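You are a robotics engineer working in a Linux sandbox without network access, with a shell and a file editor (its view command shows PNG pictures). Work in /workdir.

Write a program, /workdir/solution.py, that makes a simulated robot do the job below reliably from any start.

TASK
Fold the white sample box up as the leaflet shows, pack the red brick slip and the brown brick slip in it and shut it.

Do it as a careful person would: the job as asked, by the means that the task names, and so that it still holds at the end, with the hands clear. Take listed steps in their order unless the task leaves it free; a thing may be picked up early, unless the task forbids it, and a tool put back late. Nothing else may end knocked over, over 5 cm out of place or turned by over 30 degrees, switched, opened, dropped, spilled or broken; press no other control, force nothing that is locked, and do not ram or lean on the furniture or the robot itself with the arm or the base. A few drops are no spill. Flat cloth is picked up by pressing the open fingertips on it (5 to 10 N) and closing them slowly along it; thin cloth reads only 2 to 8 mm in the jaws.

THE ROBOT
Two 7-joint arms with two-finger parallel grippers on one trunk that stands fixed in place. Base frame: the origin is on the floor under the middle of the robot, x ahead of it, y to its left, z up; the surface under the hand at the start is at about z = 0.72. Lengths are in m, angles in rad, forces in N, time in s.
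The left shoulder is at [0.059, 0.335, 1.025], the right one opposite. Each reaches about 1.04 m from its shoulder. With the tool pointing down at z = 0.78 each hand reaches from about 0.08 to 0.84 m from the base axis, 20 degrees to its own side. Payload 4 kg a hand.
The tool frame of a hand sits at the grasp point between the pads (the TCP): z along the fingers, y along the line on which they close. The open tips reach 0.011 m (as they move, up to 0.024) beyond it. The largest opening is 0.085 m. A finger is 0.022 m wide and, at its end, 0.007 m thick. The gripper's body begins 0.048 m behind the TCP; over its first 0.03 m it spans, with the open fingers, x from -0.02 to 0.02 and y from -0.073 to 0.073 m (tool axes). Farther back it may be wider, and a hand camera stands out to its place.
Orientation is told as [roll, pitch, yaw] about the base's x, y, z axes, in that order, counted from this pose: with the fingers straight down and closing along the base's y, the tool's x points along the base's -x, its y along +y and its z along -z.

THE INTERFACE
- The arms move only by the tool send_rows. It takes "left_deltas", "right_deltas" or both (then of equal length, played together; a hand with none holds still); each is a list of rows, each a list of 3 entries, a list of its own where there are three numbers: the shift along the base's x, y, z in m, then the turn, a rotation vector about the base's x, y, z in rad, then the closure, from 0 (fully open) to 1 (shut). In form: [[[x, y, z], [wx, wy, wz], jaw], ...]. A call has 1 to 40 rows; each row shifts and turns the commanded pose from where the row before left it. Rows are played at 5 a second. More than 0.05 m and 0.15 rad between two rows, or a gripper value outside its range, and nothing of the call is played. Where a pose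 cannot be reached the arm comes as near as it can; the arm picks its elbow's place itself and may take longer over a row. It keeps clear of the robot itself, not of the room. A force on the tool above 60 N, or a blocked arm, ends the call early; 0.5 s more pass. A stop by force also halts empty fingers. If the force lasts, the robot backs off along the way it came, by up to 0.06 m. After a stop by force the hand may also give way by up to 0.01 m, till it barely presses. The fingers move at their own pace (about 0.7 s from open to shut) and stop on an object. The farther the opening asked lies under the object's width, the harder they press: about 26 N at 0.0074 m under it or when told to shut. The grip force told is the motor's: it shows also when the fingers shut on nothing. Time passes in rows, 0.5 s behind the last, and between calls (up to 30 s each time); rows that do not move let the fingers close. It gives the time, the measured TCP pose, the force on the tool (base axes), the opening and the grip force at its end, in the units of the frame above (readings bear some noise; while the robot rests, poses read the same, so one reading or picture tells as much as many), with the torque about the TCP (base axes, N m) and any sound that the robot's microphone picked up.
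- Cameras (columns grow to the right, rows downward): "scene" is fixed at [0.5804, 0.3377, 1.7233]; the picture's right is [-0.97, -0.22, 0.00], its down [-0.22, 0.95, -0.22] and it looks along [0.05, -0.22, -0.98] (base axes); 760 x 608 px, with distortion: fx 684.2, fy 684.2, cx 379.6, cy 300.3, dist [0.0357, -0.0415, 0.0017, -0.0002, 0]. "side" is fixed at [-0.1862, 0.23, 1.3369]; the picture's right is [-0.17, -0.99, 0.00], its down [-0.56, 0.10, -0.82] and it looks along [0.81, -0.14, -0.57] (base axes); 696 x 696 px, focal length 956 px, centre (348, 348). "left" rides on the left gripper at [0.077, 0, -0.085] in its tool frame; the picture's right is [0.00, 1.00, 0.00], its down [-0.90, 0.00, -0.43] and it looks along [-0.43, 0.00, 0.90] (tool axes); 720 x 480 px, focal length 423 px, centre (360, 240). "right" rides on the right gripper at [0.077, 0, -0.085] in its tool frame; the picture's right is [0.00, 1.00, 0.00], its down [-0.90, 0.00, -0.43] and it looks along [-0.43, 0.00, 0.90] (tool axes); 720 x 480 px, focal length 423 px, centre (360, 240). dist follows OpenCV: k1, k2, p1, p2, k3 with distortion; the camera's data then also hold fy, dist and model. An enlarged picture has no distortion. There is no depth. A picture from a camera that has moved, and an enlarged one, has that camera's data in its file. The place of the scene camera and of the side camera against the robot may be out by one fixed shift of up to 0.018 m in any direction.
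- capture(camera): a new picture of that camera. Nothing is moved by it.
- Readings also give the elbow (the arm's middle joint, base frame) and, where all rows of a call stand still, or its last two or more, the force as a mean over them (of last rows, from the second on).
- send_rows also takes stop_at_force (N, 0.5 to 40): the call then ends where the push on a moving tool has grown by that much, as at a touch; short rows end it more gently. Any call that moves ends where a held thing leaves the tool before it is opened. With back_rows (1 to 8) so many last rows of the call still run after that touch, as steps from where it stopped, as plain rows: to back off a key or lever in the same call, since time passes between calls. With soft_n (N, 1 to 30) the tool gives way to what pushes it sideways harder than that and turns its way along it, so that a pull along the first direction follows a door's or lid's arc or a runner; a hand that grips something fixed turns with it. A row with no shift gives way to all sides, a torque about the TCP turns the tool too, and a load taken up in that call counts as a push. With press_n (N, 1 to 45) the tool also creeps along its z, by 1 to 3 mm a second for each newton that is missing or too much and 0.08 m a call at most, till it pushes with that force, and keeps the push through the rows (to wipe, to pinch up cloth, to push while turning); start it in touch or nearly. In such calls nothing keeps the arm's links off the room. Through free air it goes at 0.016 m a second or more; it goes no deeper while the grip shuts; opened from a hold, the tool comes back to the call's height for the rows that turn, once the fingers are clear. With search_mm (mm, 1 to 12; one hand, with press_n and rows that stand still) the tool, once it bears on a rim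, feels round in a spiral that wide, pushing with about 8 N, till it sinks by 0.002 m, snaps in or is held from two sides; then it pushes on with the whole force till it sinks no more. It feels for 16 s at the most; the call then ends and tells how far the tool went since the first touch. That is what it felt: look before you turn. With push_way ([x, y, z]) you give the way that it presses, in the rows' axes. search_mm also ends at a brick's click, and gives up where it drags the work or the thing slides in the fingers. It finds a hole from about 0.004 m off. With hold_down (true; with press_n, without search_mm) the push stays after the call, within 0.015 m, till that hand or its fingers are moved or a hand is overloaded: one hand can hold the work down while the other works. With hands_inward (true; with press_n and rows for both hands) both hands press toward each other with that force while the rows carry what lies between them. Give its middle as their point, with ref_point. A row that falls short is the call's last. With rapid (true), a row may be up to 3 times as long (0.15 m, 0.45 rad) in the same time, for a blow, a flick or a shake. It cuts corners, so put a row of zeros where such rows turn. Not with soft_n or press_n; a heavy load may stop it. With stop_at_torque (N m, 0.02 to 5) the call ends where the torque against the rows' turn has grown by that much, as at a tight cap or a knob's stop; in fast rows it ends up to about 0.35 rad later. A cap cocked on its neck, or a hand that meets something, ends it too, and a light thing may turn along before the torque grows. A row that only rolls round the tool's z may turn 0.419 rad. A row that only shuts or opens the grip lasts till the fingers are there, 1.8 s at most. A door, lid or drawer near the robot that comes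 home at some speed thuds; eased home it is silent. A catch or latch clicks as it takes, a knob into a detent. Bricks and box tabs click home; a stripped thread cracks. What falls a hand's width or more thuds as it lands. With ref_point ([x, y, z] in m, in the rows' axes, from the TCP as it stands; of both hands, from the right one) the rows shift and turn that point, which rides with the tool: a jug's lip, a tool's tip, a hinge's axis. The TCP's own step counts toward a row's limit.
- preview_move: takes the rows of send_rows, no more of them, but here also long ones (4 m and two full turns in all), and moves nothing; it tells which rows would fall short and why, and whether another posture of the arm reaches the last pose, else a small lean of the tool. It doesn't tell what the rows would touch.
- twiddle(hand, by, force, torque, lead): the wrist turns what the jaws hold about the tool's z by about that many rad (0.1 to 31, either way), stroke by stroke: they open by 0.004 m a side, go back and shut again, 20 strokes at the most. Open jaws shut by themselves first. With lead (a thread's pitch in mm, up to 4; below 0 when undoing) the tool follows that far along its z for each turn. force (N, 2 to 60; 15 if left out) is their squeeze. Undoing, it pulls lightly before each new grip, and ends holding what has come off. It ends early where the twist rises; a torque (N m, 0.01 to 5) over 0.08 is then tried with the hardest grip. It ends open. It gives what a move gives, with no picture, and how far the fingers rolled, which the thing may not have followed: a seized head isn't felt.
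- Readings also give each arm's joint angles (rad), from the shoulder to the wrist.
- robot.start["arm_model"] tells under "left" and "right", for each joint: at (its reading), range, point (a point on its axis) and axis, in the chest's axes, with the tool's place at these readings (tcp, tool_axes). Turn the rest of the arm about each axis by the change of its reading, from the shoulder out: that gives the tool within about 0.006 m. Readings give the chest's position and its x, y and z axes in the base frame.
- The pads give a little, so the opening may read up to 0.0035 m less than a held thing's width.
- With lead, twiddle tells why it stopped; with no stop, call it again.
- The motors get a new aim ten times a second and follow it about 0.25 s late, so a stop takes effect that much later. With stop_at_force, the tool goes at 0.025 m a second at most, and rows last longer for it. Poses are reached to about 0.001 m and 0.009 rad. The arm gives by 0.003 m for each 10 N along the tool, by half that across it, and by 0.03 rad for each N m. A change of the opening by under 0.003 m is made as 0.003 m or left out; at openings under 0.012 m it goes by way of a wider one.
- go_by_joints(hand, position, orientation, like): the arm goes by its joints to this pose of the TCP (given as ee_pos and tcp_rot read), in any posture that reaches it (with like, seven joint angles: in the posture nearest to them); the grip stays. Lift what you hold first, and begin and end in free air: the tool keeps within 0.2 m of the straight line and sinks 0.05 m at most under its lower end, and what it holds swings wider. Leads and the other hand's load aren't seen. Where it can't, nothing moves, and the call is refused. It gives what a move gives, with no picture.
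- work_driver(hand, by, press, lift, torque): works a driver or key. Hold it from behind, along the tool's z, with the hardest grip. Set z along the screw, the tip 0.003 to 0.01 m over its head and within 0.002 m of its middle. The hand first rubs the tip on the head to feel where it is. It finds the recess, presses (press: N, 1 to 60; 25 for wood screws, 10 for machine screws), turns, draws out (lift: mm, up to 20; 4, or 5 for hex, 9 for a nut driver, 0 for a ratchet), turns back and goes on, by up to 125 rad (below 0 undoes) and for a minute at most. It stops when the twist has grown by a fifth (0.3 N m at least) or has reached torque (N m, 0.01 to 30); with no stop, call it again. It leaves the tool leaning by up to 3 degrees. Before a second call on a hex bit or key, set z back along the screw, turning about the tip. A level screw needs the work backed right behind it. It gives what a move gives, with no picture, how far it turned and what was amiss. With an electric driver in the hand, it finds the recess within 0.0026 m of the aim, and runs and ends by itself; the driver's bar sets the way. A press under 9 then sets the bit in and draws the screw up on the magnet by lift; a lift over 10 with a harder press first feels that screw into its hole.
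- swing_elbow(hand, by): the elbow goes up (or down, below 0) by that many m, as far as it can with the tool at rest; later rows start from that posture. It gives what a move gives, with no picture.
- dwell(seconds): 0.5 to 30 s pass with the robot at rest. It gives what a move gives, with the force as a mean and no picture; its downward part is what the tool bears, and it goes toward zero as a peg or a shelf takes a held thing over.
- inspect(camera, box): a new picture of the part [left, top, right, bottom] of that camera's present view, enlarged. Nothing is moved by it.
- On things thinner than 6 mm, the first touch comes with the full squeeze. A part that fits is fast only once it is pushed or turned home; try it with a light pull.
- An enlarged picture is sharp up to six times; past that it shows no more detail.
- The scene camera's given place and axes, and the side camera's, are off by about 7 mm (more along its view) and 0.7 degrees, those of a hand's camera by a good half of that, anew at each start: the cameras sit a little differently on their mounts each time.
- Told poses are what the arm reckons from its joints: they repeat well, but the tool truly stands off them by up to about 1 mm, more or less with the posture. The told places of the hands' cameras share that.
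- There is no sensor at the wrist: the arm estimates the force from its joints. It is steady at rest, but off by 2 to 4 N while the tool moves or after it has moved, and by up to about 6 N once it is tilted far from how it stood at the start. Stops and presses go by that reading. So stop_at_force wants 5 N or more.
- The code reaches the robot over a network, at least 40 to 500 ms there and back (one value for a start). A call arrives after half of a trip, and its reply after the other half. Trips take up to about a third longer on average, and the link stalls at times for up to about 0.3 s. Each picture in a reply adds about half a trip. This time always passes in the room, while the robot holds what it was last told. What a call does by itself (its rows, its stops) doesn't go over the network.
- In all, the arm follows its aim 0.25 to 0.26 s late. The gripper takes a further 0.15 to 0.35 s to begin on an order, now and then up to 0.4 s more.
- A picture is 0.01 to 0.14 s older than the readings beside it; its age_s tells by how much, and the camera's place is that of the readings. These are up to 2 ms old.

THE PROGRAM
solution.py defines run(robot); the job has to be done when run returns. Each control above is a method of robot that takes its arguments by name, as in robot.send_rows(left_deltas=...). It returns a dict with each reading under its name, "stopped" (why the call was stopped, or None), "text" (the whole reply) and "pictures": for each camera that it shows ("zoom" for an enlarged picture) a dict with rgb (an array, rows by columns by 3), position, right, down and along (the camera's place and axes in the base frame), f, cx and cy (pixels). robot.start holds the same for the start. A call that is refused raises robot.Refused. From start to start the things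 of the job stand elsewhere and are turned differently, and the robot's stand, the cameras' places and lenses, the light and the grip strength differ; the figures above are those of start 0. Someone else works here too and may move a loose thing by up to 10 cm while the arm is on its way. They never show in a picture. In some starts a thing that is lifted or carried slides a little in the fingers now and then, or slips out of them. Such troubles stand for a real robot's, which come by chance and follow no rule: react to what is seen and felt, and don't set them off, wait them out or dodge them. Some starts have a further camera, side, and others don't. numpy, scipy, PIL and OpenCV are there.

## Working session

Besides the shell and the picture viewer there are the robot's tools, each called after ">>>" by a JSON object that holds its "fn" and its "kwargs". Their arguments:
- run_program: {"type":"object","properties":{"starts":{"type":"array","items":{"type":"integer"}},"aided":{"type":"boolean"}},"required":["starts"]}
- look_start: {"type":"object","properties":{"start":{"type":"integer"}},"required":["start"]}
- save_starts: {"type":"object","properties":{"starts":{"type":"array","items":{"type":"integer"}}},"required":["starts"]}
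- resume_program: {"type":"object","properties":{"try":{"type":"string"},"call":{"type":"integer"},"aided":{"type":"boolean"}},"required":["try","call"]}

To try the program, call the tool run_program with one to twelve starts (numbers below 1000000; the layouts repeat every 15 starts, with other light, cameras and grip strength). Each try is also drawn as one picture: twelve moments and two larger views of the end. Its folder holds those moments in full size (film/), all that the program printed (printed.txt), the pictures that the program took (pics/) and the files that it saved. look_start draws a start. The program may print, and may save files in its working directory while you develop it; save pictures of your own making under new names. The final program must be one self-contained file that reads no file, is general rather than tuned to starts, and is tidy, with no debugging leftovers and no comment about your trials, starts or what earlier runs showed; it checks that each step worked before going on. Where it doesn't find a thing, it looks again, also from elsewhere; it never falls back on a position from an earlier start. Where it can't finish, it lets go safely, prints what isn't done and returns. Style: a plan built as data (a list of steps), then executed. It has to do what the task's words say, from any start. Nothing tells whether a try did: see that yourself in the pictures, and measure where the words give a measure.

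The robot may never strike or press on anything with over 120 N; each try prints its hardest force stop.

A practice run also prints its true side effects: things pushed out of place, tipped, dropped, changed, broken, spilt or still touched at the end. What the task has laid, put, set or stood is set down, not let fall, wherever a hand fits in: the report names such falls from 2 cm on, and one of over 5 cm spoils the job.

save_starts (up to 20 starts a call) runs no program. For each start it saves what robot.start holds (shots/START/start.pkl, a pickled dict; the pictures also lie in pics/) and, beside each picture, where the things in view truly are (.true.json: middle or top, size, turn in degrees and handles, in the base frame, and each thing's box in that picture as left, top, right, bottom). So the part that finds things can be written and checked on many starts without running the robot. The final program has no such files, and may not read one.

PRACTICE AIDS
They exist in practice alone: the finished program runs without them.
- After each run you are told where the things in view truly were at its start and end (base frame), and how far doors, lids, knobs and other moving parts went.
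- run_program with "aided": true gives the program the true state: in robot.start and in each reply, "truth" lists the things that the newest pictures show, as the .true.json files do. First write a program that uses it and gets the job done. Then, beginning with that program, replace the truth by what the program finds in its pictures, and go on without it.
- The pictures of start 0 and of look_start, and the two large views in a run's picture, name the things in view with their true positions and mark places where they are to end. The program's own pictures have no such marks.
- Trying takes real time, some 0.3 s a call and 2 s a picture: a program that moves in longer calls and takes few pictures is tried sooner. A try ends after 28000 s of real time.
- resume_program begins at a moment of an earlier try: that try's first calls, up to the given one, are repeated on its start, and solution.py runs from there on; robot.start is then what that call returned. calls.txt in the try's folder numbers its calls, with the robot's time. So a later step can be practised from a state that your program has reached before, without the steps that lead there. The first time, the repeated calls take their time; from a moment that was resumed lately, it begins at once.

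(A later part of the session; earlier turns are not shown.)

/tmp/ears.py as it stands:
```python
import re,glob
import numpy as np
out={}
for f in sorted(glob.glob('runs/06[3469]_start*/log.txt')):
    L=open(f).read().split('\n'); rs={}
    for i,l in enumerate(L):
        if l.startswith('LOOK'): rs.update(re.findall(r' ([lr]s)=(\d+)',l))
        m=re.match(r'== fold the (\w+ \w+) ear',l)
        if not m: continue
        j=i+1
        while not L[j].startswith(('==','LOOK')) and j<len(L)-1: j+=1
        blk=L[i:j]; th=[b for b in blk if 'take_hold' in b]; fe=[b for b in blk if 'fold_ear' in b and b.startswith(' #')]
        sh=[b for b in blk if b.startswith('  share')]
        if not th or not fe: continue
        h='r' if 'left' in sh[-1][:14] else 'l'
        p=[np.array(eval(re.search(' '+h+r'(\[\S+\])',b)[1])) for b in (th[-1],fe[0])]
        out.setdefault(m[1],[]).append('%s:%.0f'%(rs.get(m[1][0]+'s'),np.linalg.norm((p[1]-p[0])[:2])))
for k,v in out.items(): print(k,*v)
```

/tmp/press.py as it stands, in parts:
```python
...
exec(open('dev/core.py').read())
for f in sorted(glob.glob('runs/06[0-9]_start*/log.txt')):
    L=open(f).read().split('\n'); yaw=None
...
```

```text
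truly, at the end (base frame, m): white sample box middle [0.402, 0.088, 0.721], turned -56.0 degrees; red brick slip middle [0.385, 0.12, 0.733], turned 34.0 degrees; white sample box inside top [0.404, 0.089, 0.723], turned -56.0 degrees; brown brick slip middle [0.426, 0.066, 0.733], turned -145.0 degrees; white sample box wall top middle [0.344, 0.048, 0.761], turned to 76.5 degrees (shut 90.0, open 0.0); white sample box right front ear middle [0.376, 0.0, 0.741], turned to 89.5 degrees (shut 90.0, open 0.0); white sample box inner wall middle [0.347, 0.05, 0.743], turned to 102.1 degrees (shut 90.0, open 0.0); white sample box front wall middle [0.341, 0.046, 0.741], turned to 89.4 degrees (shut 90.0, open 0.0); white sample box lid flap middle [0.349, 0.052, 0.741], turned to 89.0 degrees (shut 90.0, open 0.0); white sample box lid middle [0.406, 0.09, 0.758], turned to 91.4 degrees (shut 90.0, open 0.0); white sample box left back ear middle [0.428, 0.177, 0.741], turned to 89.8 degrees (shut 90.0, open 0.0); white sample box left front ear middle [0.311, 0.096, 0.741], turned to 89.5 degrees (shut 90.0, open 0.0); white sample box right lid wing middle [0.447, 0.026, 0.744], turned to 91.4 degrees (shut 90.0, open 0.0); white sample box right side middle [0.448, 0.02, 0.741], turned to 89.1 degrees (shut 90.0, open 0.0); white sample box back wall middle [0.464, 0.129, 0.741], turned to 90.4 degrees (shut 90.0, open 0.0); white sample box left lid wing middle [0.361, 0.153, 0.744], turned to 89.5 degrees (shut 90.0, open 0.0)
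truly, parts that move: white sample box left back ear turns from 90 (shut) to 0 (open) degrees: 0 at the start, -73.2 to 162.7 on the way, 89.8 at the end; white sample box left lid wing turns from 90 (shut) to 0 (open) degrees: 0 at the start, 0 to 172 on the way, 89.5 at the end; white sample box left side turns from 90 (shut) to 0 (open) degrees: 0 at the start, 0 to 160.6 on the way, 88.4 at the end; white sample box back wall turns from 90 (shut) to 0 (open) degrees: -0 at the start, -0.6 to 90.6 on the way, 90.4 at the end; white sample box lid turns from 90 (shut) to 0 (open) degrees: 0 at the start, -0.3 to 91.4 on the way, 91.4 at the end; white sample box inner wall turns from 90 (shut) to 0 (open) degrees: 0 at the start, 0 to 124.8 on the way, 102.1 at the end; white sample box left front ear turns from 90 (shut) to 0 (open) degrees: 0 at the start, -73.2 to 156.7 on the way, 89.5 at the end; white sample box lid flap turns from 90 (shut) to 0 (open) degrees: 0 at the start, 0 to 124.6 on the way, 89 at the end
roll the front over the ears and lock it: the tabs did not click home
left: []

start 453: the program ran to its end; ended at 535 s after 264 calls; force stops 0; side effects: none; picture: runs/072_start453/film.png
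truly, at the start (base frame, m): white sample box middle [0.565, 0.07, 0.721], turned -60.0 degrees; red brick slip middle [0.367, -0.01, 0.73], turned -78.0 degrees; white sample box inside top [0.567, 0.071, 0.723], turned -60.0 degrees; brown brick slip middle [0.52, -0.137, 0.73], turned 169.0 degrees; white sample box left side middle [0.514, 0.157, 0.721], turned to 0.0 degrees (shut 90.0, open 0.0); white sample box left back ear middle [0.595, 0.204, 0.721], turned to 0.0 degrees (shut 90.0, open 0.0); white sample box left front ear middle [0.432, 0.109, 0.721], turned to 0.0 degrees (shut 90.0, open 0.0); white sample box left lid wing middle [0.679, 0.242, 0.721], turned to 0.0 degrees (shut 90.0, open 0.0); white sample box right front ear middle [0.534, -0.065, 0.721], turned to 0.0 degrees (shut 90.0, open 0.0); white sample box back wall middle [0.646, 0.117, 0.721], turned to -0.0 degrees (shut 90.0, open 0.0); white sample box inner wall middle [0.445, 0.0, 0.721], turned to 0.0 degrees (shut 90.0, open 0.0); white sample box front wall middle [0.484, 0.023, 0.721], turned to -0.0 degrees (shut 90.0, open 0.0); white sample box wall top middle [0.464, 0.011, 0.721], turned to 0.0 degrees (shut 90.0, open 0.0); white sample box lid middle [0.723, 0.162, 0.721], turned to 0.0 degrees (shut 90.0, open 0.0); white sample box right side middle [0.616, -0.018, 0.721], turned to 0.0 degrees (shut 90.0, open 0.0); white sample box right back ear middle [0.696, 0.03, 0.721], turned to 0.0 degrees (shut 90.0, open 0.0)
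truly, at the end (base frame, m): white sample box middle [0.462, -0.034, 0.721], turned -36.0 degrees; red brick slip middle [0.436, -0.008, 0.733], turned 53.0 degrees; white sample box inside top [0.463, -0.033, 0.723], turned -36.0 degrees; brown brick slip middle [0.49, -0.05, 0.733], turned -125.0 degrees; white sample box wall top middle [0.421, -0.092, 0.761], turned to 88.0 degrees (shut 90.0, open 0.0); white sample box front wall middle [0.419, -0.095, 0.741], turned to 89.2 degrees (shut 90.0, open 0.0); white sample box inner wall middle [0.423, -0.089, 0.742], turned to 91.0 degrees (shut 90.0, open 0.0); white sample box left front ear middle [0.374, -0.058, 0.741], turned to 89.5 degrees (shut 90.0, open 0.0); white sample box lid flap middle [0.425, -0.086, 0.74], turned to 88.4 degrees (shut 90.0, open 0.0); white sample box lid middle [0.465, -0.03, 0.758], turned to 91.9 degrees (shut 90.0, open 0.0); white sample box left back ear middle [0.455, 0.058, 0.741], turned to 89.8 degrees (shut 90.0, open 0.0); white sample box right front ear middle [0.467, -0.125, 0.741], turned to 89.5 degrees (shut 90.0, open 0.0); white sample box left lid wing middle [0.401, 0.013, 0.743], turned to 89.4 degrees (shut 90.0, open 0.0); white sample box left side middle [0.395, 0.013, 0.741], turned to 89.2 degrees (shut 90.0, open 0.0); white sample box back wall middle [0.505, 0.026, 0.741], turned to 90.4 degrees (shut 90.0, open 0.0); white sample box right lid wing middle [0.526, -0.077, 0.743], turned to 91.5 degrees (shut 90.0, open 0.0)
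truly, parts that move: white sample box left side turns from 90 (shut) to 0 (open) degrees: 0 at the start, 0 to 155.9 on the way, 89.2 at the end; white sample box left back ear turns from 90 (shut) to 0 (open) degrees: 0 at the start, -58.2 to 157.8 on the way, 89.8 at the end; white sample box left front ear turns from 90 (shut) to 0 (open) degrees: 0 at the start, -58.2 to 154.5 on the way, 89.5 at the end; white sample box left lid wing turns from 90 (shut) to 0 (open) degrees: 0 at the start, 0 to 172 on the way, 89.4 at the end; white sample box right front ear turns from 90 (shut) to 0 (open) degrees: 0 at the start, -78.9 to 155.5 on the way, 89.5 at the end; white sample box back wall turns from 90 (shut) to 0 (open) degrees: -0 at the start, -0.8 to 90.6 on the way, 90.4 at the end; white sample box inner wall turns from 90 (shut) to 0 (open) degrees: 0 at the start, 0 to 125.4 on the way, 91 at the end; white sample box front wall turns from 90 (shut) to 0 (open) degrees: -0 at the start, -0.1 to 90.8 on the way, 89.2 at the end
left: []

start 474: the program ran to its end; ended at 645 s after 273 calls; force stops 0; side effects: none; picture: runs/072_start474/film.png
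truly, at the start (base frame, m): white sample box middle [0.61, 0.088, 0.721], turned -47.0 degrees; red brick slip middle [0.414, -0.013, 0.73], turned -154.0 degrees; white sample box inside top [0.611, 0.089, 0.723], turned -47.0 degrees; brown brick slip middle [0.532, -0.107, 0.73], turned 170.0 degrees; white sample box left front ear middle [0.472, 0.096, 0.721], turned to 0.0 degrees (shut 90.0, open 0.0); white sample box left side middle [0.54, 0.162, 0.721], turned to 0.0 degrees (shut 90.0, open 0.0); white sample box right front ear middle [0.61, -0.05, 0.721], turned to 0.0 degrees (shut 90.0, open 0.0); white sample box front wall middle [0.542, 0.024, 0.721], turned to -0.0 degrees (shut 90.0, open 0.0); white sample box wall top middle [0.525, 0.008, 0.721], turned to 0.0 degrees (shut 90.0, open 0.0); white sample box inner wall middle [0.509, -0.007, 0.721], turned to 0.0 degrees (shut 90.0, open 0.0); white sample box left back ear middle [0.608, 0.225, 0.721], turned to 0.0 degrees (shut 90.0, open 0.0); white sample box back wall middle [0.678, 0.153, 0.721], turned to -0.0 degrees (shut 90.0, open 0.0); white sample box right side middle [0.679, 0.015, 0.721], turned to 0.0 degrees (shut 90.0, open 0.0); white sample box left lid wing middle [0.681, 0.282, 0.721], turned to 0.0 degrees (shut 90.0, open 0.0)
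truly, at the end (base frame, m): white sample box middle [0.414, 0.04, 0.721], turned -60.0 degrees; red brick slip middle [0.4, 0.069, 0.733], turned -150.0 degrees; white sample box inside top [0.416, 0.04, 0.723], turned -60.0 degrees; brown brick slip middle [0.431, 0.016, 0.733], turned -150.0 degrees; white sample box wall top middle [0.353, 0.004, 0.761], turned to 80.6 degrees (shut 90.0, open 0.0); white sample box lid flap middle [0.36, 0.008, 0.747], turned to 86.5 degrees (shut 90.0, open 0.0); white sample box right front ear middle [0.382, -0.046, 0.741], turned to 89.5 degrees (shut 90.0, open 0.0); white sample box inner wall middle [0.356, 0.006, 0.742], turned to 98.2 degrees (shut 90.0, open 0.0); white sample box front wall middle [0.35, 0.002, 0.741], turned to 89.3 degrees (shut 90.0, open 0.0); white sample box lid middle [0.42, 0.043, 0.761], turned to 92.6 degrees (shut 90.0, open 0.0); white sample box left back ear middle [0.445, 0.127, 0.741], turned to 89.2 degrees (shut 90.0, open 0.0); white sample box right lid wing middle [0.457, -0.024, 0.747], turned to 92.7 degrees (shut 90.0, open 0.0); white sample box left front ear middle [0.324, 0.053, 0.741], turned to 89.5 degrees (shut 90.0, open 0.0); white sample box right side middle [0.456, -0.031, 0.741], turned to 89.1 degrees (shut 90.0, open 0.0); white sample box left lid wing middle [0.379, 0.108, 0.747], turned to 90.6 degrees (shut 90.0, open 0.0); white sample box back wall middle [0.479, 0.078, 0.741], turned to 86.7 degrees (shut 90.0, open 0.0)
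truly, parts that move: white sample box left front ear turns from 90 (shut) to 0 (open) degrees: 0 at the start, -73.3 to 155.9 on the way, 89.5 at the end; white sample box left side turns from 90 (shut) to 0 (open) degrees: 0 at the start, 0 to 160.6 on the way, 88.6 at the end; white sample box right front ear turns from 90 (shut) to 0 (open) degrees: 0 at the start, -77.3 to 149.8 on the way, 89.5 at the end; white sample box front wall turns from 90 (shut) to 0 (open) degrees: -0 at the start, -0.1 to 90.7 on the way, 89.3 at the end; white sample box wall top turns from 90 (shut) to 0 (open) degrees: 0 at the start, 0 to 83.9 on the way, 80.6 at the end; white sample box inner wall turns from 90 (shut) to 0 (open) degrees: 0 at the start, 0 to 130.3 on the way, 98.2 at the end; white sample box left back ear turns from 90 (shut) to 0 (open) degrees: 0 at the start, -73.3 to 163.9 on the way, 89.2 at the end; white sample box back wall turns from 90 (shut) to 0 (open) degrees: -0 at the start, -0.7 to 90.6 on the way, 86.7 at the end
left: []

start 480: the program ran to its end; ended at 620 s after 265 calls; force stops 0; side effects: none; picture: runs/072_start480/film.png
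truly, at the start (base frame, m): white sample box middle [0.588, 0.101, 0.721], turned -33.0 degrees; red brick slip middle [0.321, 0.01, 0.73], turned -124.0 degrees; white sample box inside top [0.589, 0.103, 0.723], turned -33.0 degrees; brown brick slip middle [0.49, -0.16, 0.73], turned 125.0 degrees; white sample box left side middle [0.503, 0.156, 0.721], turned to 0.0 degrees (shut 90.0, open 0.0); white sample box left back ear middle [0.554, 0.234, 0.721], turned to 0.0 degrees (shut 90.0, open 0.0); white sample box left front ear middle [0.452, 0.076, 0.721], turned to 0.0 degrees (shut 90.0, open 0.0); white sample box back wall middle [0.639, 0.18, 0.721], turned to -0.0 degrees (shut 90.0, open 0.0); white sample box left lid wing middle [0.612, 0.306, 0.721], turned to 0.0 degrees (shut 90.0, open 0.0); white sample box inner wall middle [0.512, -0.016, 0.721], turned to 0.0 degrees (shut 90.0, open 0.0); white sample box wall top middle [0.525, 0.003, 0.721], turned to 0.0 degrees (shut 90.0, open 0.0); white sample box right front ear middle [0.621, -0.033, 0.721], turned to 0.0 degrees (shut 90.0, open 0.0); white sample box front wall middle [0.537, 0.022, 0.721], turned to -0.0 degrees (shut 90.0, open 0.0); white sample box lid middle [0.687, 0.254, 0.721], turned to 0.0 degrees (shut 90.0, open 0.0); white sample box right side middle [0.673, 0.046, 0.721], turned to 0.0 degrees (shut 90.0, open 0.0); white sample box right back ear middle [0.723, 0.124, 0.721], turned to 0.0 degrees (shut 90.0, open 0.0)
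truly, at the end (base frame, m): white sample box middle [0.449, -0.035, 0.721], turned -38.0 degrees; red brick slip middle [0.42, -0.009, 0.733], turned -128.0 degrees; white sample box inside top [0.45, -0.034, 0.723], turned -38.0 degrees; brown brick slip middle [0.478, -0.047, 0.733], turned 52.0 degrees; white sample box wall top middle [0.405, -0.091, 0.761], turned to 89.1 degrees (shut 90.0, open 0.0); white sample box lid flap middle [0.41, -0.085, 0.744], turned to 85.4 degrees (shut 90.0, open 0.0); white sample box front wall middle [0.403, -0.094, 0.741], turned to 89.2 degrees (shut 90.0, open 0.0); white sample box inner wall middle [0.407, -0.088, 0.741], turned to 89.9 degrees (shut 90.0, open 0.0); white sample box left front ear middle [0.36, -0.056, 0.741], turned to 89.5 degrees (shut 90.0, open 0.0); white sample box lid middle [0.453, -0.03, 0.76], turned to 93.9 degrees (shut 90.0, open 0.0); white sample box right front ear middle [0.45, -0.127, 0.741], turned to 89.5 degrees (shut 90.0, open 0.0); white sample box left back ear middle [0.446, 0.057, 0.741], turned to 89.2 degrees (shut 90.0, open 0.0); white sample box left lid wing middle [0.391, 0.016, 0.745], turned to 90.3 degrees (shut 90.0, open 0.0); white sample box left side middle [0.384, 0.015, 0.741], turned to 89.5 degrees (shut 90.0, open 0.0); white sample box back wall middle [0.495, 0.024, 0.741], turned to 86.8 degrees (shut 90.0, open 0.0); white sample box right lid wing middle [0.512, -0.079, 0.745], turned to 92.5 degrees (shut 90.0, open 0.0)
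truly, parts that move: white sample box left side turns from 90 (shut) to 0 (open) degrees: 0 at the start, 0 to 155.9 on the way, 89.5 at the end; white sample box left back ear turns from 90 (shut) to 0 (open) degrees: 0 at the start, -58.3 to 160.1 on the way, 89.2 at the end; white sample box left front ear turns from 90 (shut) to 0 (open) degrees: 0 at the start, -58.3 to 156 on the way, 89.5 at the end; white sample box back wall turns from 90 (shut) to 0 (open) degrees: -0 at the start, -0.9 to 90.6 on the way, 86.8 at the end; white sample box left lid wing turns from 90 (shut) to 0 (open) degrees: 0 at the start, 0 to 172 on the way, 90.3 at the end; white sample box inner wall turns from 90 (shut) to 0 (open) degrees: 0 at the start, 0 to 129.6 on the way, 89.9 at the end; white sample box wall top turns from 90 (shut) to 0 (open) degrees: 0 at the start, 0 to 94.4 on the way, 89.1 at the end; white sample box right front ear turns from 90 (shut) to 0 (open) degrees: 0 at the start, -77.2 to 152.5 on the way, 89.5 at the end
pack the brown slip: the brown slip has no room where it is to go
left: []

start 499: the program ran to its end; ended at 602 s after 289 calls; force stops 0; side effects: none; picture: runs/072_start499/film.png
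truly, at the start (base frame, m): white sample box middle [0.55, 0.057, 0.721], turned -53.0 degrees; red brick slip middle [0.37, -0.039, 0.73], turned 128.0 degrees; white sample box inside top [0.551, 0.058, 0.723], turned -53.0 degrees; brown brick slip middle [0.505, -0.145, 0.73], turned -18.0 degrees; white sample box left back ear middle [0.564, 0.194, 0.721], turned to 0.0 degrees (shut 90.0, open 0.0); white sample box left lid wing middle [0.643, 0.241, 0.721], turned to 0.0 degrees (shut 90.0, open 0.0); white sample box left side middle [0.489, 0.138, 0.721], turned to 0.0 degrees (shut 90.0, open 0.0); white sample box lid middle [0.696, 0.167, 0.721], turned to 0.0 degrees (shut 90.0, open 0.0); white sample box back wall middle [0.625, 0.113, 0.721], turned to -0.0 degrees (shut 90.0, open 0.0); white sample box lid flap middle [0.763, 0.217, 0.721], turned to 0.0 degrees (shut 90.0, open 0.0); white sample box right front ear middle [0.534, -0.08, 0.721], turned to 0.0 degrees (shut 90.0, open 0.0); white sample box left front ear middle [0.413, 0.081, 0.721], turned to 0.0 degrees (shut 90.0, open 0.0); white sample box right lid wing middle [0.753, 0.095, 0.721], turned to 0.0 degrees (shut 90.0, open 0.0); white sample box right back ear middle [0.685, 0.032, 0.721], turned to 0.0 degrees (shut 90.0, open 0.0); white sample box inner wall middle [0.438, -0.026, 0.721], turned to 0.0 degrees (shut 90.0, open 0.0); white sample box front wall middle [0.475, 0.001, 0.721], turned to -0.0 degrees (shut 90.0, open 0.0)
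truly, at the end (base frame, m): white sample box middle [0.459, -0.026, 0.721], turned -37.0 degrees; red brick slip middle [0.431, -0.002, 0.733], turned -124.0 degrees; white sample box inside top [0.46, -0.025, 0.723], turned -37.0 degrees; brown brick slip middle [0.487, -0.039, 0.733], turned 53.0 degrees; white sample box wall top middle [0.416, -0.083, 0.761], turned to 88.5 degrees (shut 90.0, open 0.0); white sample box lid flap middle [0.421, -0.076, 0.744], turned to 85.6 degrees (shut 90.0, open 0.0); white sample box front wall middle [0.414, -0.085, 0.741], turned to 89.2 degrees (shut 90.0, open 0.0); white sample box inner wall middle [0.418, -0.08, 0.742], turned to 90.5 degrees (shut 90.0, open 0.0); white sample box left front ear middle [0.37, -0.048, 0.741], turned to 89.5 degrees (shut 90.0, open 0.0); white sample box lid middle [0.463, -0.02, 0.76], turned to 93.7 degrees (shut 90.0, open 0.0); white sample box left back ear middle [0.454, 0.067, 0.741], turned to 89.2 degrees (shut 90.0, open 0.0); white sample box right front ear middle [0.462, -0.117, 0.741], turned to 89.5 degrees (shut 90.0, open 0.0); white sample box left lid wing middle [0.4, 0.024, 0.745], turned to 89.4 degrees (shut 90.0, open 0.0); white sample box left side middle [0.393, 0.023, 0.741], turned to 89.3 degrees (shut 90.0, open 0.0); white sample box back wall middle [0.504, 0.034, 0.741], turned to 86.8 degrees (shut 90.0, open 0.0); white sample box right lid wing middle [0.523, -0.068, 0.745], turned to 91.9 degrees (shut 90.0, open 0.0)
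truly, parts that move: white sample box left back ear turns from 90 (shut) to 0 (open) degrees: 0 at the start, -74.3 to 164.5 on the way, 89.2 at the end; white sample box left lid wing turns from 90 (shut) to 0 (open) degrees: 0 at the start, -0.1 to 172 on the way, 89.4 at the end; white sample box left side turns from 90 (shut) to 0 (open) degrees: 0 at the start, 0 to 160.7 on the way, 89.3 at the end; white sample box lid turns from 90 (shut) to 0 (open) degrees: 0 at the start, -0.2 to 93.7 on the way, 93.7 at the end; white sample box back wall turns from 90 (shut) to 0 (open) degrees: -0 at the start, -0.5 to 90.6 on the way, 86.8 at the end; white sample box lid flap turns from 90 (shut) to 0 (open) degrees: 0 at the start, -0.1 to 128.4 on the way, 85.6 at the end; white sample box right front ear turns from 90 (shut) to 0 (open) degrees: 0 at the start, -78.9 to 149.3 on the way, 89.5 at the end; white sample box left front ear turns from 90 (shut) to 0 (open) degrees: 0 at the start, -74.3 to 153.3 on the way, 89.5 at the end
left: []

start 516: the program ran to its end; ended at 568 s after 253 calls; force stops 0; side effects: none; picture: runs/072_start516/film.png
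truly, at the start (base frame, m): white sample box middle [0.594, 0.032, 0.721], turned -42.0 degrees; red brick slip middle [0.327, 0.013, 0.73], turned 174.0 degrees; white sample box inside top [0.595, 0.033, 0.723], turned -42.0 degrees; brown brick slip middle [0.497, -0.154, 0.73], turned -8.0 degrees; white sample box left side middle [0.519, 0.1, 0.721], turned to -0.0 degrees (shut 90.0, open 0.0); white sample box left back ear middle [0.581, 0.168, 0.722], turned to 0.0 degrees (shut 90.0, open 0.0); white sample box left front ear middle [0.455, 0.029, 0.721], turned to 0.0 degrees (shut 90.0, open 0.0); white sample box left lid wing middle [0.649, 0.23, 0.721], turned to 0.0 degrees (shut 90.0, open 0.0); white sample box back wall middle [0.656, 0.101, 0.721], turned to -0.0 degrees (shut 90.0, open 0.0); white sample box lid middle [0.716, 0.167, 0.721], turned to 0.0 degrees (shut 90.0, open 0.0); white sample box inner wall middle [0.5, -0.071, 0.721], turned to 0.0 degrees (shut 90.0, open 0.0); white sample box front wall middle [0.531, -0.038, 0.721], turned to -0.0 degrees (shut 90.0, open 0.0); white sample box right front ear middle [0.605, -0.106, 0.721], turned to 0.0 degrees (shut 90.0, open 0.0); white sample box wall top middle [0.515, -0.055, 0.721], turned to 0.0 degrees (shut 90.0, open 0.0); white sample box right back ear middle [0.731, 0.033, 0.722], turned to 0.0 degrees (shut 90.0, open 0.0); white sample box right side middle [0.669, -0.036, 0.721], turned to 0.0 degrees (shut 90.0, open 0.0)
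truly, at the end (base frame, m): white sample box middle [0.407, 0.006, 0.721], turned -62.0 degrees; red brick slip middle [0.428, -0.025, 0.733], turned -154.0 degrees; white sample box inside top [0.409, 0.007, 0.723], turned -62.0 degrees; brown brick slip middle [0.396, 0.036, 0.733], turned 28.0 degrees; white sample box wall top middle [0.344, -0.027, 0.761], turned to 88.1 degrees (shut 90.0, open 0.0); white sample box right front ear middle [0.371, -0.078, 0.741], turned to 89.5 degrees (shut 90.0, open 0.0); white sample box lid flap middle [0.352, -0.023, 0.744], turned to 85.5 degrees (shut 90.0, open 0.0); white sample box front wall middle [0.341, -0.029, 0.741], turned to 89.2 degrees (shut 90.0, open 0.0); white sample box inner wall middle [0.348, -0.025, 0.742], turned to 90.9 degrees (shut 90.0, open 0.0); white sample box left back ear middle [0.443, 0.091, 0.741], turned to 89.2 degrees (shut 90.0, open 0.0); white sample box lid middle [0.414, 0.009, 0.76], turned to 93.7 degrees (shut 90.0, open 0.0); white sample box right lid wing middle [0.447, -0.06, 0.745], turned to 91.6 degrees (shut 90.0, open 0.0); white sample box right side middle [0.445, -0.067, 0.741], turned to 89.4 degrees (shut 90.0, open 0.0); white sample box left front ear middle [0.318, 0.024, 0.741], turned to 89.5 degrees (shut 90.0, open 0.0); white sample box left lid wing middle [0.376, 0.076, 0.745], turned to 90.0 degrees (shut 90.0, open 0.0); white sample box back wall middle [0.474, 0.041, 0.741], turned to 86.8 degrees (shut 90.0, open 0.0)
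truly, parts that move: white sample box left side turns from 90 (shut) to 0 (open) degrees: -0 at the start, -0 to 160.9 on the way, 89.3 at the end; white sample box left back ear turns from 90 (shut) to 0 (open) degrees: 0 at the start, -76.8 to 163 on the way, 89.2 at the end; white sample box left front ear turns from 90 (shut) to 0 (open) degrees: 0 at the start, -76.9 to 154.7 on the way, 89.5 at the end; white sample box left lid wing turns from 90 (shut) to 0 (open) degrees: 0 at the start, 0 to 172 on the way, 90 at the end; white sample box back wall turns from 90 (shut) to 0 (open) degrees: -0 at the start, -0.7 to 90.7 on the way, 86.8 at the end; white sample box lid turns from 90 (shut) to 0 (open) degrees: 0 at the start, -0.2 to 93.7 on the way, 93.7 at the end; white sample box inner wall turns from 90 (shut) to 0 (open) degrees: 0 at the start, 0 to 124.8 on the way, 90.9 at the end; white sample box front wall turns from 90 (shut) to 0 (open) degrees: -0 at the start, -0.1 to 92 on the way, 89.2 at the end
left: []

start 533: the program ran to its end; ended at 545 s after 251 calls; force stops 0; side effects: none; picture: runs/072_start533/film.png
truly, at the start (base frame, m): white sample box middle [0.598, 0.118, 0.721], turned -68.0 degrees; red brick slip middle [0.431, 0.007, 0.73], turned -78.0 degrees; white sample box inside top [0.6, 0.119, 0.723], turned -68.0 degrees; brown brick slip middle [0.524, -0.139, 0.73], turned -172.0 degrees; white sample box right front ear middle [0.547, -0.01, 0.721], turned to 0.0 degrees (shut 90.0, open 0.0); white sample box left front ear middle [0.473, 0.177, 0.721], turned to 0.0 degrees (shut 90.0, open 0.0); white sample box left side middle [0.561, 0.212, 0.721], turned to 0.0 degrees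 (shut 90.0, open 0.0); white sample box right side middle [0.635, 0.024, 0.721], turned to 0.0 degrees (shut 90.0, open 0.0); white sample box left back ear middle [0.648, 0.246, 0.721], turned to 0.0 degrees (shut 90.0, open 0.0); white sample box inner wall middle [0.469, 0.067, 0.721], turned to 0.0 degrees (shut 90.0, open 0.0); white sample box front wall middle [0.511, 0.084, 0.721], turned to -0.0 degrees (shut 90.0, open 0.0); white sample box wall top middle [0.49, 0.075, 0.721], turned to 0.0 degrees (shut 90.0, open 0.0); white sample box back wall middle [0.686, 0.153, 0.721], turned to -0.0 degrees (shut 90.0, open 0.0); white sample box right back ear middle [0.722, 0.058, 0.721], turned to 0.0 degrees (shut 90.0, open 0.0); white sample box left lid wing middle [0.737, 0.271, 0.721], turned to 0.0 degrees (shut 90.0, open 0.0); leaflet middle [0.894, -0.089, 0.853], turned -150.0 degrees
truly, at the end (base frame, m): white sample box middle [0.465, -0.027, 0.721], turned -40.0 degrees; red brick slip middle [0.444, -0.002, 0.733], turned 50.0 degrees; white sample box inside top [0.466, -0.026, 0.723], turned -40.0 degrees; brown brick slip middle [0.491, -0.042, 0.733], turned -130.0 degrees; white sample box wall top middle [0.419, -0.082, 0.761], turned to 79.2 degrees (shut 90.0, open 0.0); white sample box inner wall middle [0.422, -0.079, 0.743], turned to 99.5 degrees (shut 90.0, open 0.0); white sample box front wall middle [0.417, -0.084, 0.741], turned to 89.3 degrees (shut 90.0, open 0.0); white sample box lid flap middle [0.424, -0.076, 0.739], turned to 88.2 degrees (shut 90.0, open 0.0); white sample box left front ear middle [0.375, -0.045, 0.741], turned to 89.5 degrees (shut 90.0, open 0.0); white sample box lid middle [0.468, -0.024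, 0.757], turned to 92.1 degrees (shut 90.0, open 0.0); white sample box right front ear middle [0.463, -0.119, 0.741], turned to 89.5 degrees (shut 90.0, open 0.0); white sample box left back ear middle [0.465, 0.065, 0.741], turned to 89.7 degrees (shut 90.0, open 0.0); white sample box left lid wing middle [0.408, 0.024, 0.743], turned to 89.6 degrees (shut 90.0, open 0.0); white sample box left side middle [0.402, 0.025, 0.741], turned to 89.2 degrees (shut 90.0, open 0.0); white sample box back wall middle [0.513, 0.029, 0.741], turned to 90.4 degrees (shut 90.0, open 0.0); white sample box right lid wing middle [0.525, -0.075, 0.743], turned to 92.0 degrees (shut 90.0, open 0.0)
truly, parts that move: white sample box right front ear turns from 90 (shut) to 0 (open) degrees: 0 at the start, -78.9 to 155.1 on the way, 89.5 at the end; white sample box left front ear turns from 90 (shut) to 0 (open) degrees: 0 at the start, -75.9 to 150.3 on the way, 89.5 at the end; white sample box left side turns from 90 (shut) to 0 (open) degrees: 0 at the start, 0 to 160.7 on the way, 89.2 at the end; white sample box right side turns from 90 (shut) to 0 (open) degrees: 0 at the start, 0 to 161.5 on the way, 88.6 at the end; white sample box left back ear turns from 90 (shut) to 0 (open) degrees: 0 at the start, -75.8 to 162.4 on the way, 89.7 at the end; white sample box inner wall turns from 90 (shut) to 0 (open) degrees: 0 at the start, 0 to 124.3 on the way, 99.5 at the end; white sample box front wall turns from 90 (shut) to 0 (open) degrees: -0 at the start, -0.1 to 90.8 on the way, 89.3 at the end; white sample box wall top turns from 90 (shut) to 0 (open) degrees: 0 at the start, 0 to 83.4 on the way, 79.2 at the end
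left: []

start 550: the program ran to its end; ended at 528 s after 239 calls; force stops 0; side effects: none; picture: runs/072_start550/film.png
truly, at the start (base frame, m): white sample box middle [0.546, 0.098, 0.721], turned -67.0 degrees; red brick slip middle [0.396, -0.067, 0.73], turned 7.0 degrees; white sample box inside top [0.548, 0.099, 0.723], turned -67.0 degrees; brown brick slip middle [0.563, -0.154, 0.73], turned 163.0 degrees; white sample box right front ear middle [0.499, -0.032, 0.721], turned to 0.0 degrees (shut 90.0, open 0.0); white sample box left back ear middle [0.592, 0.227, 0.721], turned to 0.0 degrees (shut 90.0, open 0.0); white sample box left side middle [0.506, 0.191, 0.721], turned to 0.0 degrees (shut 90.0, open 0.0); white sample box right side middle [0.586, 0.005, 0.721], turned to 0.0 degrees (shut 90.0, open 0.0); white sample box left lid wing middle [0.68, 0.255, 0.721], turned to 0.0 degrees (shut 90.0, open 0.0); white sample box inner wall middle [0.418, 0.043, 0.721], turned to 0.0 degrees (shut 90.0, open 0.0); white sample box wall top middle [0.439, 0.052, 0.721], turned to 0.0 degrees (shut 90.0, open 0.0); white sample box front wall middle [0.46, 0.061, 0.721], turned to -0.0 degrees (shut 90.0, open 0.0); white sample box back wall middle [0.632, 0.135, 0.721], turned to -0.0 degrees (shut 90.0, open 0.0); white sample box left front ear middle [0.419, 0.153, 0.721], turned to 0.0 degrees (shut 90.0, open 0.0); white sample box lid middle [0.714, 0.17, 0.721], turned to 0.0 degrees (shut 90.0, open 0.0); white sample box right back ear middle [0.671, 0.042, 0.721], turned to 0.0 degrees (shut 90.0, open 0.0)
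truly, at the end (base frame, m): white sample box middle [0.395, 0.006, 0.721], turned -59.0 degrees; red brick slip middle [0.385, 0.036, 0.733], turned 31.0 degrees; white sample box inside top [0.397, 0.007, 0.723], turned -59.0 degrees; white sample box right lid wing middle [0.439, -0.057, 0.747], turned to 91.5 degrees (shut 90.0, open 0.0); white sample box right side middle [0.438, -0.064, 0.741], turned to 89.3 degrees (shut 90.0, open 0.0); white sample box right back ear middle [0.487, -0.008, 0.741], turned to 89.2 degrees (shut 90.0, open 0.0); white sample box left back ear middle [0.426, 0.094, 0.741], turned to 89.2 degrees (shut 90.0, open 0.0); white sample box lid middle [0.402, 0.01, 0.762], turned to 92.1 degrees (shut 90.0, open 0.0); white sample box left lid wing middle [0.359, 0.075, 0.747], turned to 88.7 degrees (shut 90.0, open 0.0); white sample box back wall middle [0.46, 0.045, 0.741], turned to 86.6 degrees (shut 90.0, open 0.0); white sample box left side middle [0.353, 0.076, 0.741], turned to 89.5 degrees (shut 90.0, open 0.0); white sample box wall top middle [0.335, -0.03, 0.761], turned to 88.8 degrees (shut 90.0, open 0.0); white sample box lid flap middle [0.342, -0.026, 0.748], turned to 86.8 degrees (shut 90.0, open 0.0); white sample box inner wall middle [0.338, -0.028, 0.741], turned to 90.1 degrees (shut 90.0, open 0.0); white sample box front wall middle [0.332, -0.032, 0.741], turned to 89.2 degrees (shut 90.0, open 0.0); white sample box left front ear middle [0.305, 0.019, 0.741], turned to 89.5 degrees (shut 90.0, open 0.0)
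truly, parts that move: white sample box right front ear turns from 90 (shut) to 0 (open) degrees: 0 at the start, -78.9 to 152.1 on the way, 89.5 at the end; white sample box left back ear turns from 90 (shut) to 0 (open) degrees: 0 at the start, -73.4 to 162.3 on the way, 89.2 at the end; white sample box left side turns from 90 (shut) to 0 (open) degrees: 0 at the start, 0 to 160.8 on the way, 89.5 at the end; white sample box right side turns from 90 (shut) to 0 (open) degrees: 0 at the start, 0 to 161.4 on the way, 89.3 at the end; white sample box left lid wing turns from 90 (shut) to 0 (open) degrees: 0 at the start, 0 to 170.3 on the way, 88.7 at the end; white sample box inner wall turns from 90 (shut) to 0 (open) degrees: 0 at the start, 0 to 125.3 on the way, 90.1 at the end; white sample box wall top turns from 90 (shut) to 0 (open) degrees: 0 at the start, 0 to 93.1 on the way, 88.8 at the end; white sample box front wall turns from 90 (shut) to 0 (open) degrees: -0 at the start, -0.2 to 92.2 on the way, 89.2 at the end
left: []
```

```bash
cd /workdir; sed -i 's/runs\/06\[0-9\]_start/runs\/07[2-9]_start/' /tmp/press.py; python3 /tmp/press.py; sed -i 's/06\[3469\]/07[2-9]/' /tmp/ears.py; python3 /tmp/ears.py | grep back; awk '/== roll the front/,/!! roll/' runs/072_start442/log.txt | grep -v "^ ~" | head -21 | cut -c1-150; grep LOOK runs/072_start550/log.txt | tail -4 | cut -c1-150; for s in 431 480; do grep -B9 -A4 "no room where" runs/072_start$s/log.txt | cut -c1-150; done
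```

```text
072_start422   ok   7 lean [-21.   0.] yaw -150 low [-12.2   0.5] next [ -5.6 -11.6] 2.6 ey 2.8 [-60,-64,48] [1,0,42] [32,-72,21]
072_start431   ok   9 lean [-28.   5.] yaw  150 low [-11.5  -0.8] next [-5.1 11.4] 2.2 ey 1.1 None None None
072_start442   FAIL 11 lean [-21.   6.] yaw  150 low [-12.2  -0.8] next [-5.4 11.4] 1.3 ey 1.8 [-59,-75,46] [6,-4,45] [29,-68,21]
072_start442   ok   7 lean [-21.   6.] yaw  150 low [-12.2  -0.8] next [-5.4 11.4] 1.2 ey 1.0 [-59,-74,47] [2,-6,46] [30,-70,17]
072_start453   ok   7 lean [-14.   6.] yaw  -60 low [-11.1   5.9] next [ 0.7 13. ] 2.2 ey 2.0 None None None
072_start474   ok   7 lean [-14.   6.] yaw  -61 low [-11.1   6. ] next [ 0.9 13. ] 2.1 ey -1.0 None None None
072_start480   ok   9 lean [-14.   7.] yaw  120 low [-11.1   5.8] next [ 0.7 12.9] 2.1 ey 1.0 [-60,-64,45] [1,-5,45] [30,-69,15]
072_start499   ok   9 lean [-14.   6.] yaw  -59 low [-11.2   5.7] next [ 0.5 13. ] 2.3 ey 0.0 None None None
072_start516   ok   7 lean [-7.  0.] yaw  -59 low [-11.6   5.8] next [ 0.3 13. ] 1.4 ey 1.0 None None None
072_start533   ok   7 lean [-21.   6.] yaw -150 low [-12.1   0.3] next [ -5.9 -11.6] 3.8 ey -0.0 [-59,-63,48] [3,-6,44] [31,-70,17]
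072_start550   ok   7 lean [-14.   6.] yaw  120 low [-11.2   5.9] next [ 0.7 13. ] 2.2 ey 1.6 [-60,-68,45] [2,-5,42] [31,-70,20]
right back 85:0 85:1 84:1 85:1 86:1 86:1 85:0 86:0 86:1 85:1
left back 84:1 83:1 82:0 82:1 83:0 83:0 82:1 83:1 83:1 82:1
== roll the front over the ears and lock it (call 116)
  share right [30,-70,18] [11,-4,-18] hold [-60,-76,47] [-18,12,132] room 37
  share right [30,-70,18] [11,-4,-18] hold [0,45,5] [0,12,-30] room 37
 #117 t=254 travel:992 l[1,45,95] F[1,0,3] w0 r[29,-115,137] F[0,0,0] w58 room 73 
  [118] right hand out of reach, approached as far as the arm can: row 1
 #121 t=257 approach:1139 l[1,44,17] F[1,-1,3] w0 r[30,-115,60] F[-1,0,0] w58  
 #122 t=259 take_hold:1187 l[0,45,3] F[6,0,32] w0 r[29,-115,59] F[0,0,1] w58  
 #123 t=263 roll_front:1398 l[0,45,3] F[6,0,32] w0 r[29,-55,56] F[0,-3,-0] w58  rs=81 ls=80 rfe=89 lfe=89 fw=89
 #124 t=267 roll_front:1401 l[0,45,3] F[5,0,32] w0 r[28,-63,47] F[-1,-3,3] w34  rfe=94 lfe=94 fw=91 Y=131
 #125 t=271 roll_front:1402 l[0,45,3] F[6,1,32] w0 r[28,-62,23] F[-4,-9,18] w29  ls=82 rfe=91 lfe=91 wt=20 iw=115
 #126 t=274 roll_front:1406 l[0,45,3] F[5,1,32] w0 r[29,-69,22] F[0,-5,7] w16  rs=86 ls=86 wt=36 iw=124
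 #127 t=276 release:1194 l[-1,45,16] F[1,0,-1] w0 r[29,-69,22] F[0,-3,6] w12  wt=46 Y=133
 #128 t=282 travel:992 l[-60,-75,57] F[-1,0,2] w0 r[29,-68,21] F[1,-2,5] w9 room 24 wt=58 iw=122 Y=135
 #129 t=284 roll_front:1412 l[-59,-75,46] F[6,-4,45] w0 r[29,-68,21] F[2,0,4] w9  
 #130 t=286 roll_front:1417 l[-60,-75,46] F[6,-4,44] w0 r[29,-68,21] F[-1,-3,37] w9  wt=60 iw=119
 #131 t=290 roll_front:1416 l[-60,-75,45] F[4,-3,44] w0 r[29,-69,19] F[0,2,3] w10  rs=88 ls=88 wt=70 iw=110
 #132 t=292 roll_front:1417 l[-60,-75,45] F[5,-4,42] w0 r[29,-69,19] F[-4,-1,36] w10  
 #133 t=297 roll_front:1416 l[-60,-74,45] F[3,-4,43] w0 r[30,-69,17] F[-1,0,0] w10  wt=76 iw=104
 #134 t=299 roll_front:1417 l[-60,-75,45] F[4,-5,42] w0 r[29,-69,17] F[-1,-1,32] w10  
 #135 t=302 roll_front:1422 l[-59,-75,92] F[0,0,-1] w0 r[30,-70,61] F[-1,-1,0] w71  rs=84 ls=84 rfe=83 lfe=82 fw=52 wt=41 iw=76
!! roll the front over the ears and lock it: the tabs did not click home
LOOK t=466 box[395,7,-59] err[-0.7,0.9] 0.4 wt=89-32 iw=90-10 red[-30,6] e1 brown[30,3] e3
LOOK t=469 box[395,7,-59] err[-0.6,1.0] 0.4 wt=89-32 iw=90-10 red[-31,4] e2 brown[30,3] e3
LOOK t=492 box[395,7,-59] err[-1.3,1.5] 0.2 wt=89-32 iw=90-10 bw=12+1 red[-31,6] e2 brown[27,4] e5
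LOOK t=527 box[395,6,-59] err[-0.7,2.0] 0.0 rbe=89-8 wt=89-32 iw=90-10 bw=87+2 lid=92-3 lf=87+3 red[-32,6] e2 brown[26,5] e6
== pack the red slip (call 147)
  choose grasp left [410,-8,724,0,0,28] [586,195,723,0,0,19]
 #148 t=352 travel:992 l[106,-228,93] F[0,0,0] w66 r[397,-244,290] F[-1,0,-1] w0 room 74 
 #150 t=354 grasp:1533 l[107,-226,32] F[0,0,1] w66 r[397,-244,290] F[-1,0,-1] w0  
 #151 t=356 lower:222 l[107,-227,3] F[-1,-1,0] w66 r[397,-244,290] F[-1,0,-1] w0  
 #152 t=358 grasp:1535 l[107,-227,1] F[0,1,-0] w50 r[397,-244,290] F[-1,0,-1] w0  
 #153 t=362 carry:1545 l[-30,4,50] F[1,-1,-2] w50 r[397,-244,290] F[-1,0,-1] w0  X=686 Y=244
 ~ locate has_moved good 189 bad 73 shift 123.6
 #156 t=367 carry:1551 l[164,-335,50] F[-1,1,-3] w50 r[457,-340,290] F[0,0,-0] w0  
!! pack the red slip: the red slip has no room where it is to go
  [157] stopped in row 11 (left hand): the force on the tool changed by as much as was asked; the commanded pose now lies on the row's line, as far al
 #157 t=370 lower:222 l[164,-336,9] F[0,0,1] w50 r[457,-340,290] F[0,0,0] w0  
  [158] stopped in row 2 (left hand): the force on the tool changed by as much as was asked; the commanded pose now lies on the row's line, as far alo
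 #158 t=371 lower:222 l[165,-336,9] F[0,0,2] w50 r[457,-340,290] F[0,0,0] w0  
== pack the brown slip (call 145)
  choose grasp left [490,-159,724,0,0,-56] [615,95,723,0,0,-124]
 #146 t=354 travel:992 l[68,-275,94] F[-1,1,0] w66 r[69,-456,180] F[0,1,-1] w0 room 53 
 #148 t=356 grasp:1533 l[69,-276,31] F[2,0,3] w66 r[69,-456,180] F[0,1,-0] w0  
 #149 t=358 lower:222 l[69,-276,3] F[1,1,2] w66 r[69,-456,180] F[0,1,-0] w0  
 #150 t=360 grasp:1535 l[69,-276,1] F[-2,1,4] w50 r[69,-456,180] F[0,1,-0] w0  
 #151 t=365 carry:1545 l[30,5,48] F[0,2,-1] w50 r[69,-456,180] F[0,1,-1] w0  X=632 Y=222 A=-17
 ~ locate has_moved good 135 bad 79 shift 121.7
 #154 t=372 carry:1551 l[-30,-404,48] F[1,0,1] w50 r[-83,-577,180] F[0,1,-0] w0  
!! pack the brown slip: the brown slip has no room where it is to go
  [155] stopped in row 10 (left hand): the force on the tool changed by as much as was asked; the commanded pose now lies on the row's line, as far al
 #155 t=375 lower:222 l[-30,-404,9] F[-1,0,3] w50 r[-83,-577,180] F[0,1,-0] w0  
  [156] stopped in row 2 (left hand): the force on the tool changed by as much as was asked; the commanded pose now lies on the row's line, as far alo
 #156 t=377 lower:222 l[-30,-404,9] F[-1,1,4] w50 r[-83,-577,180] F[0,1,0] w0  
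```

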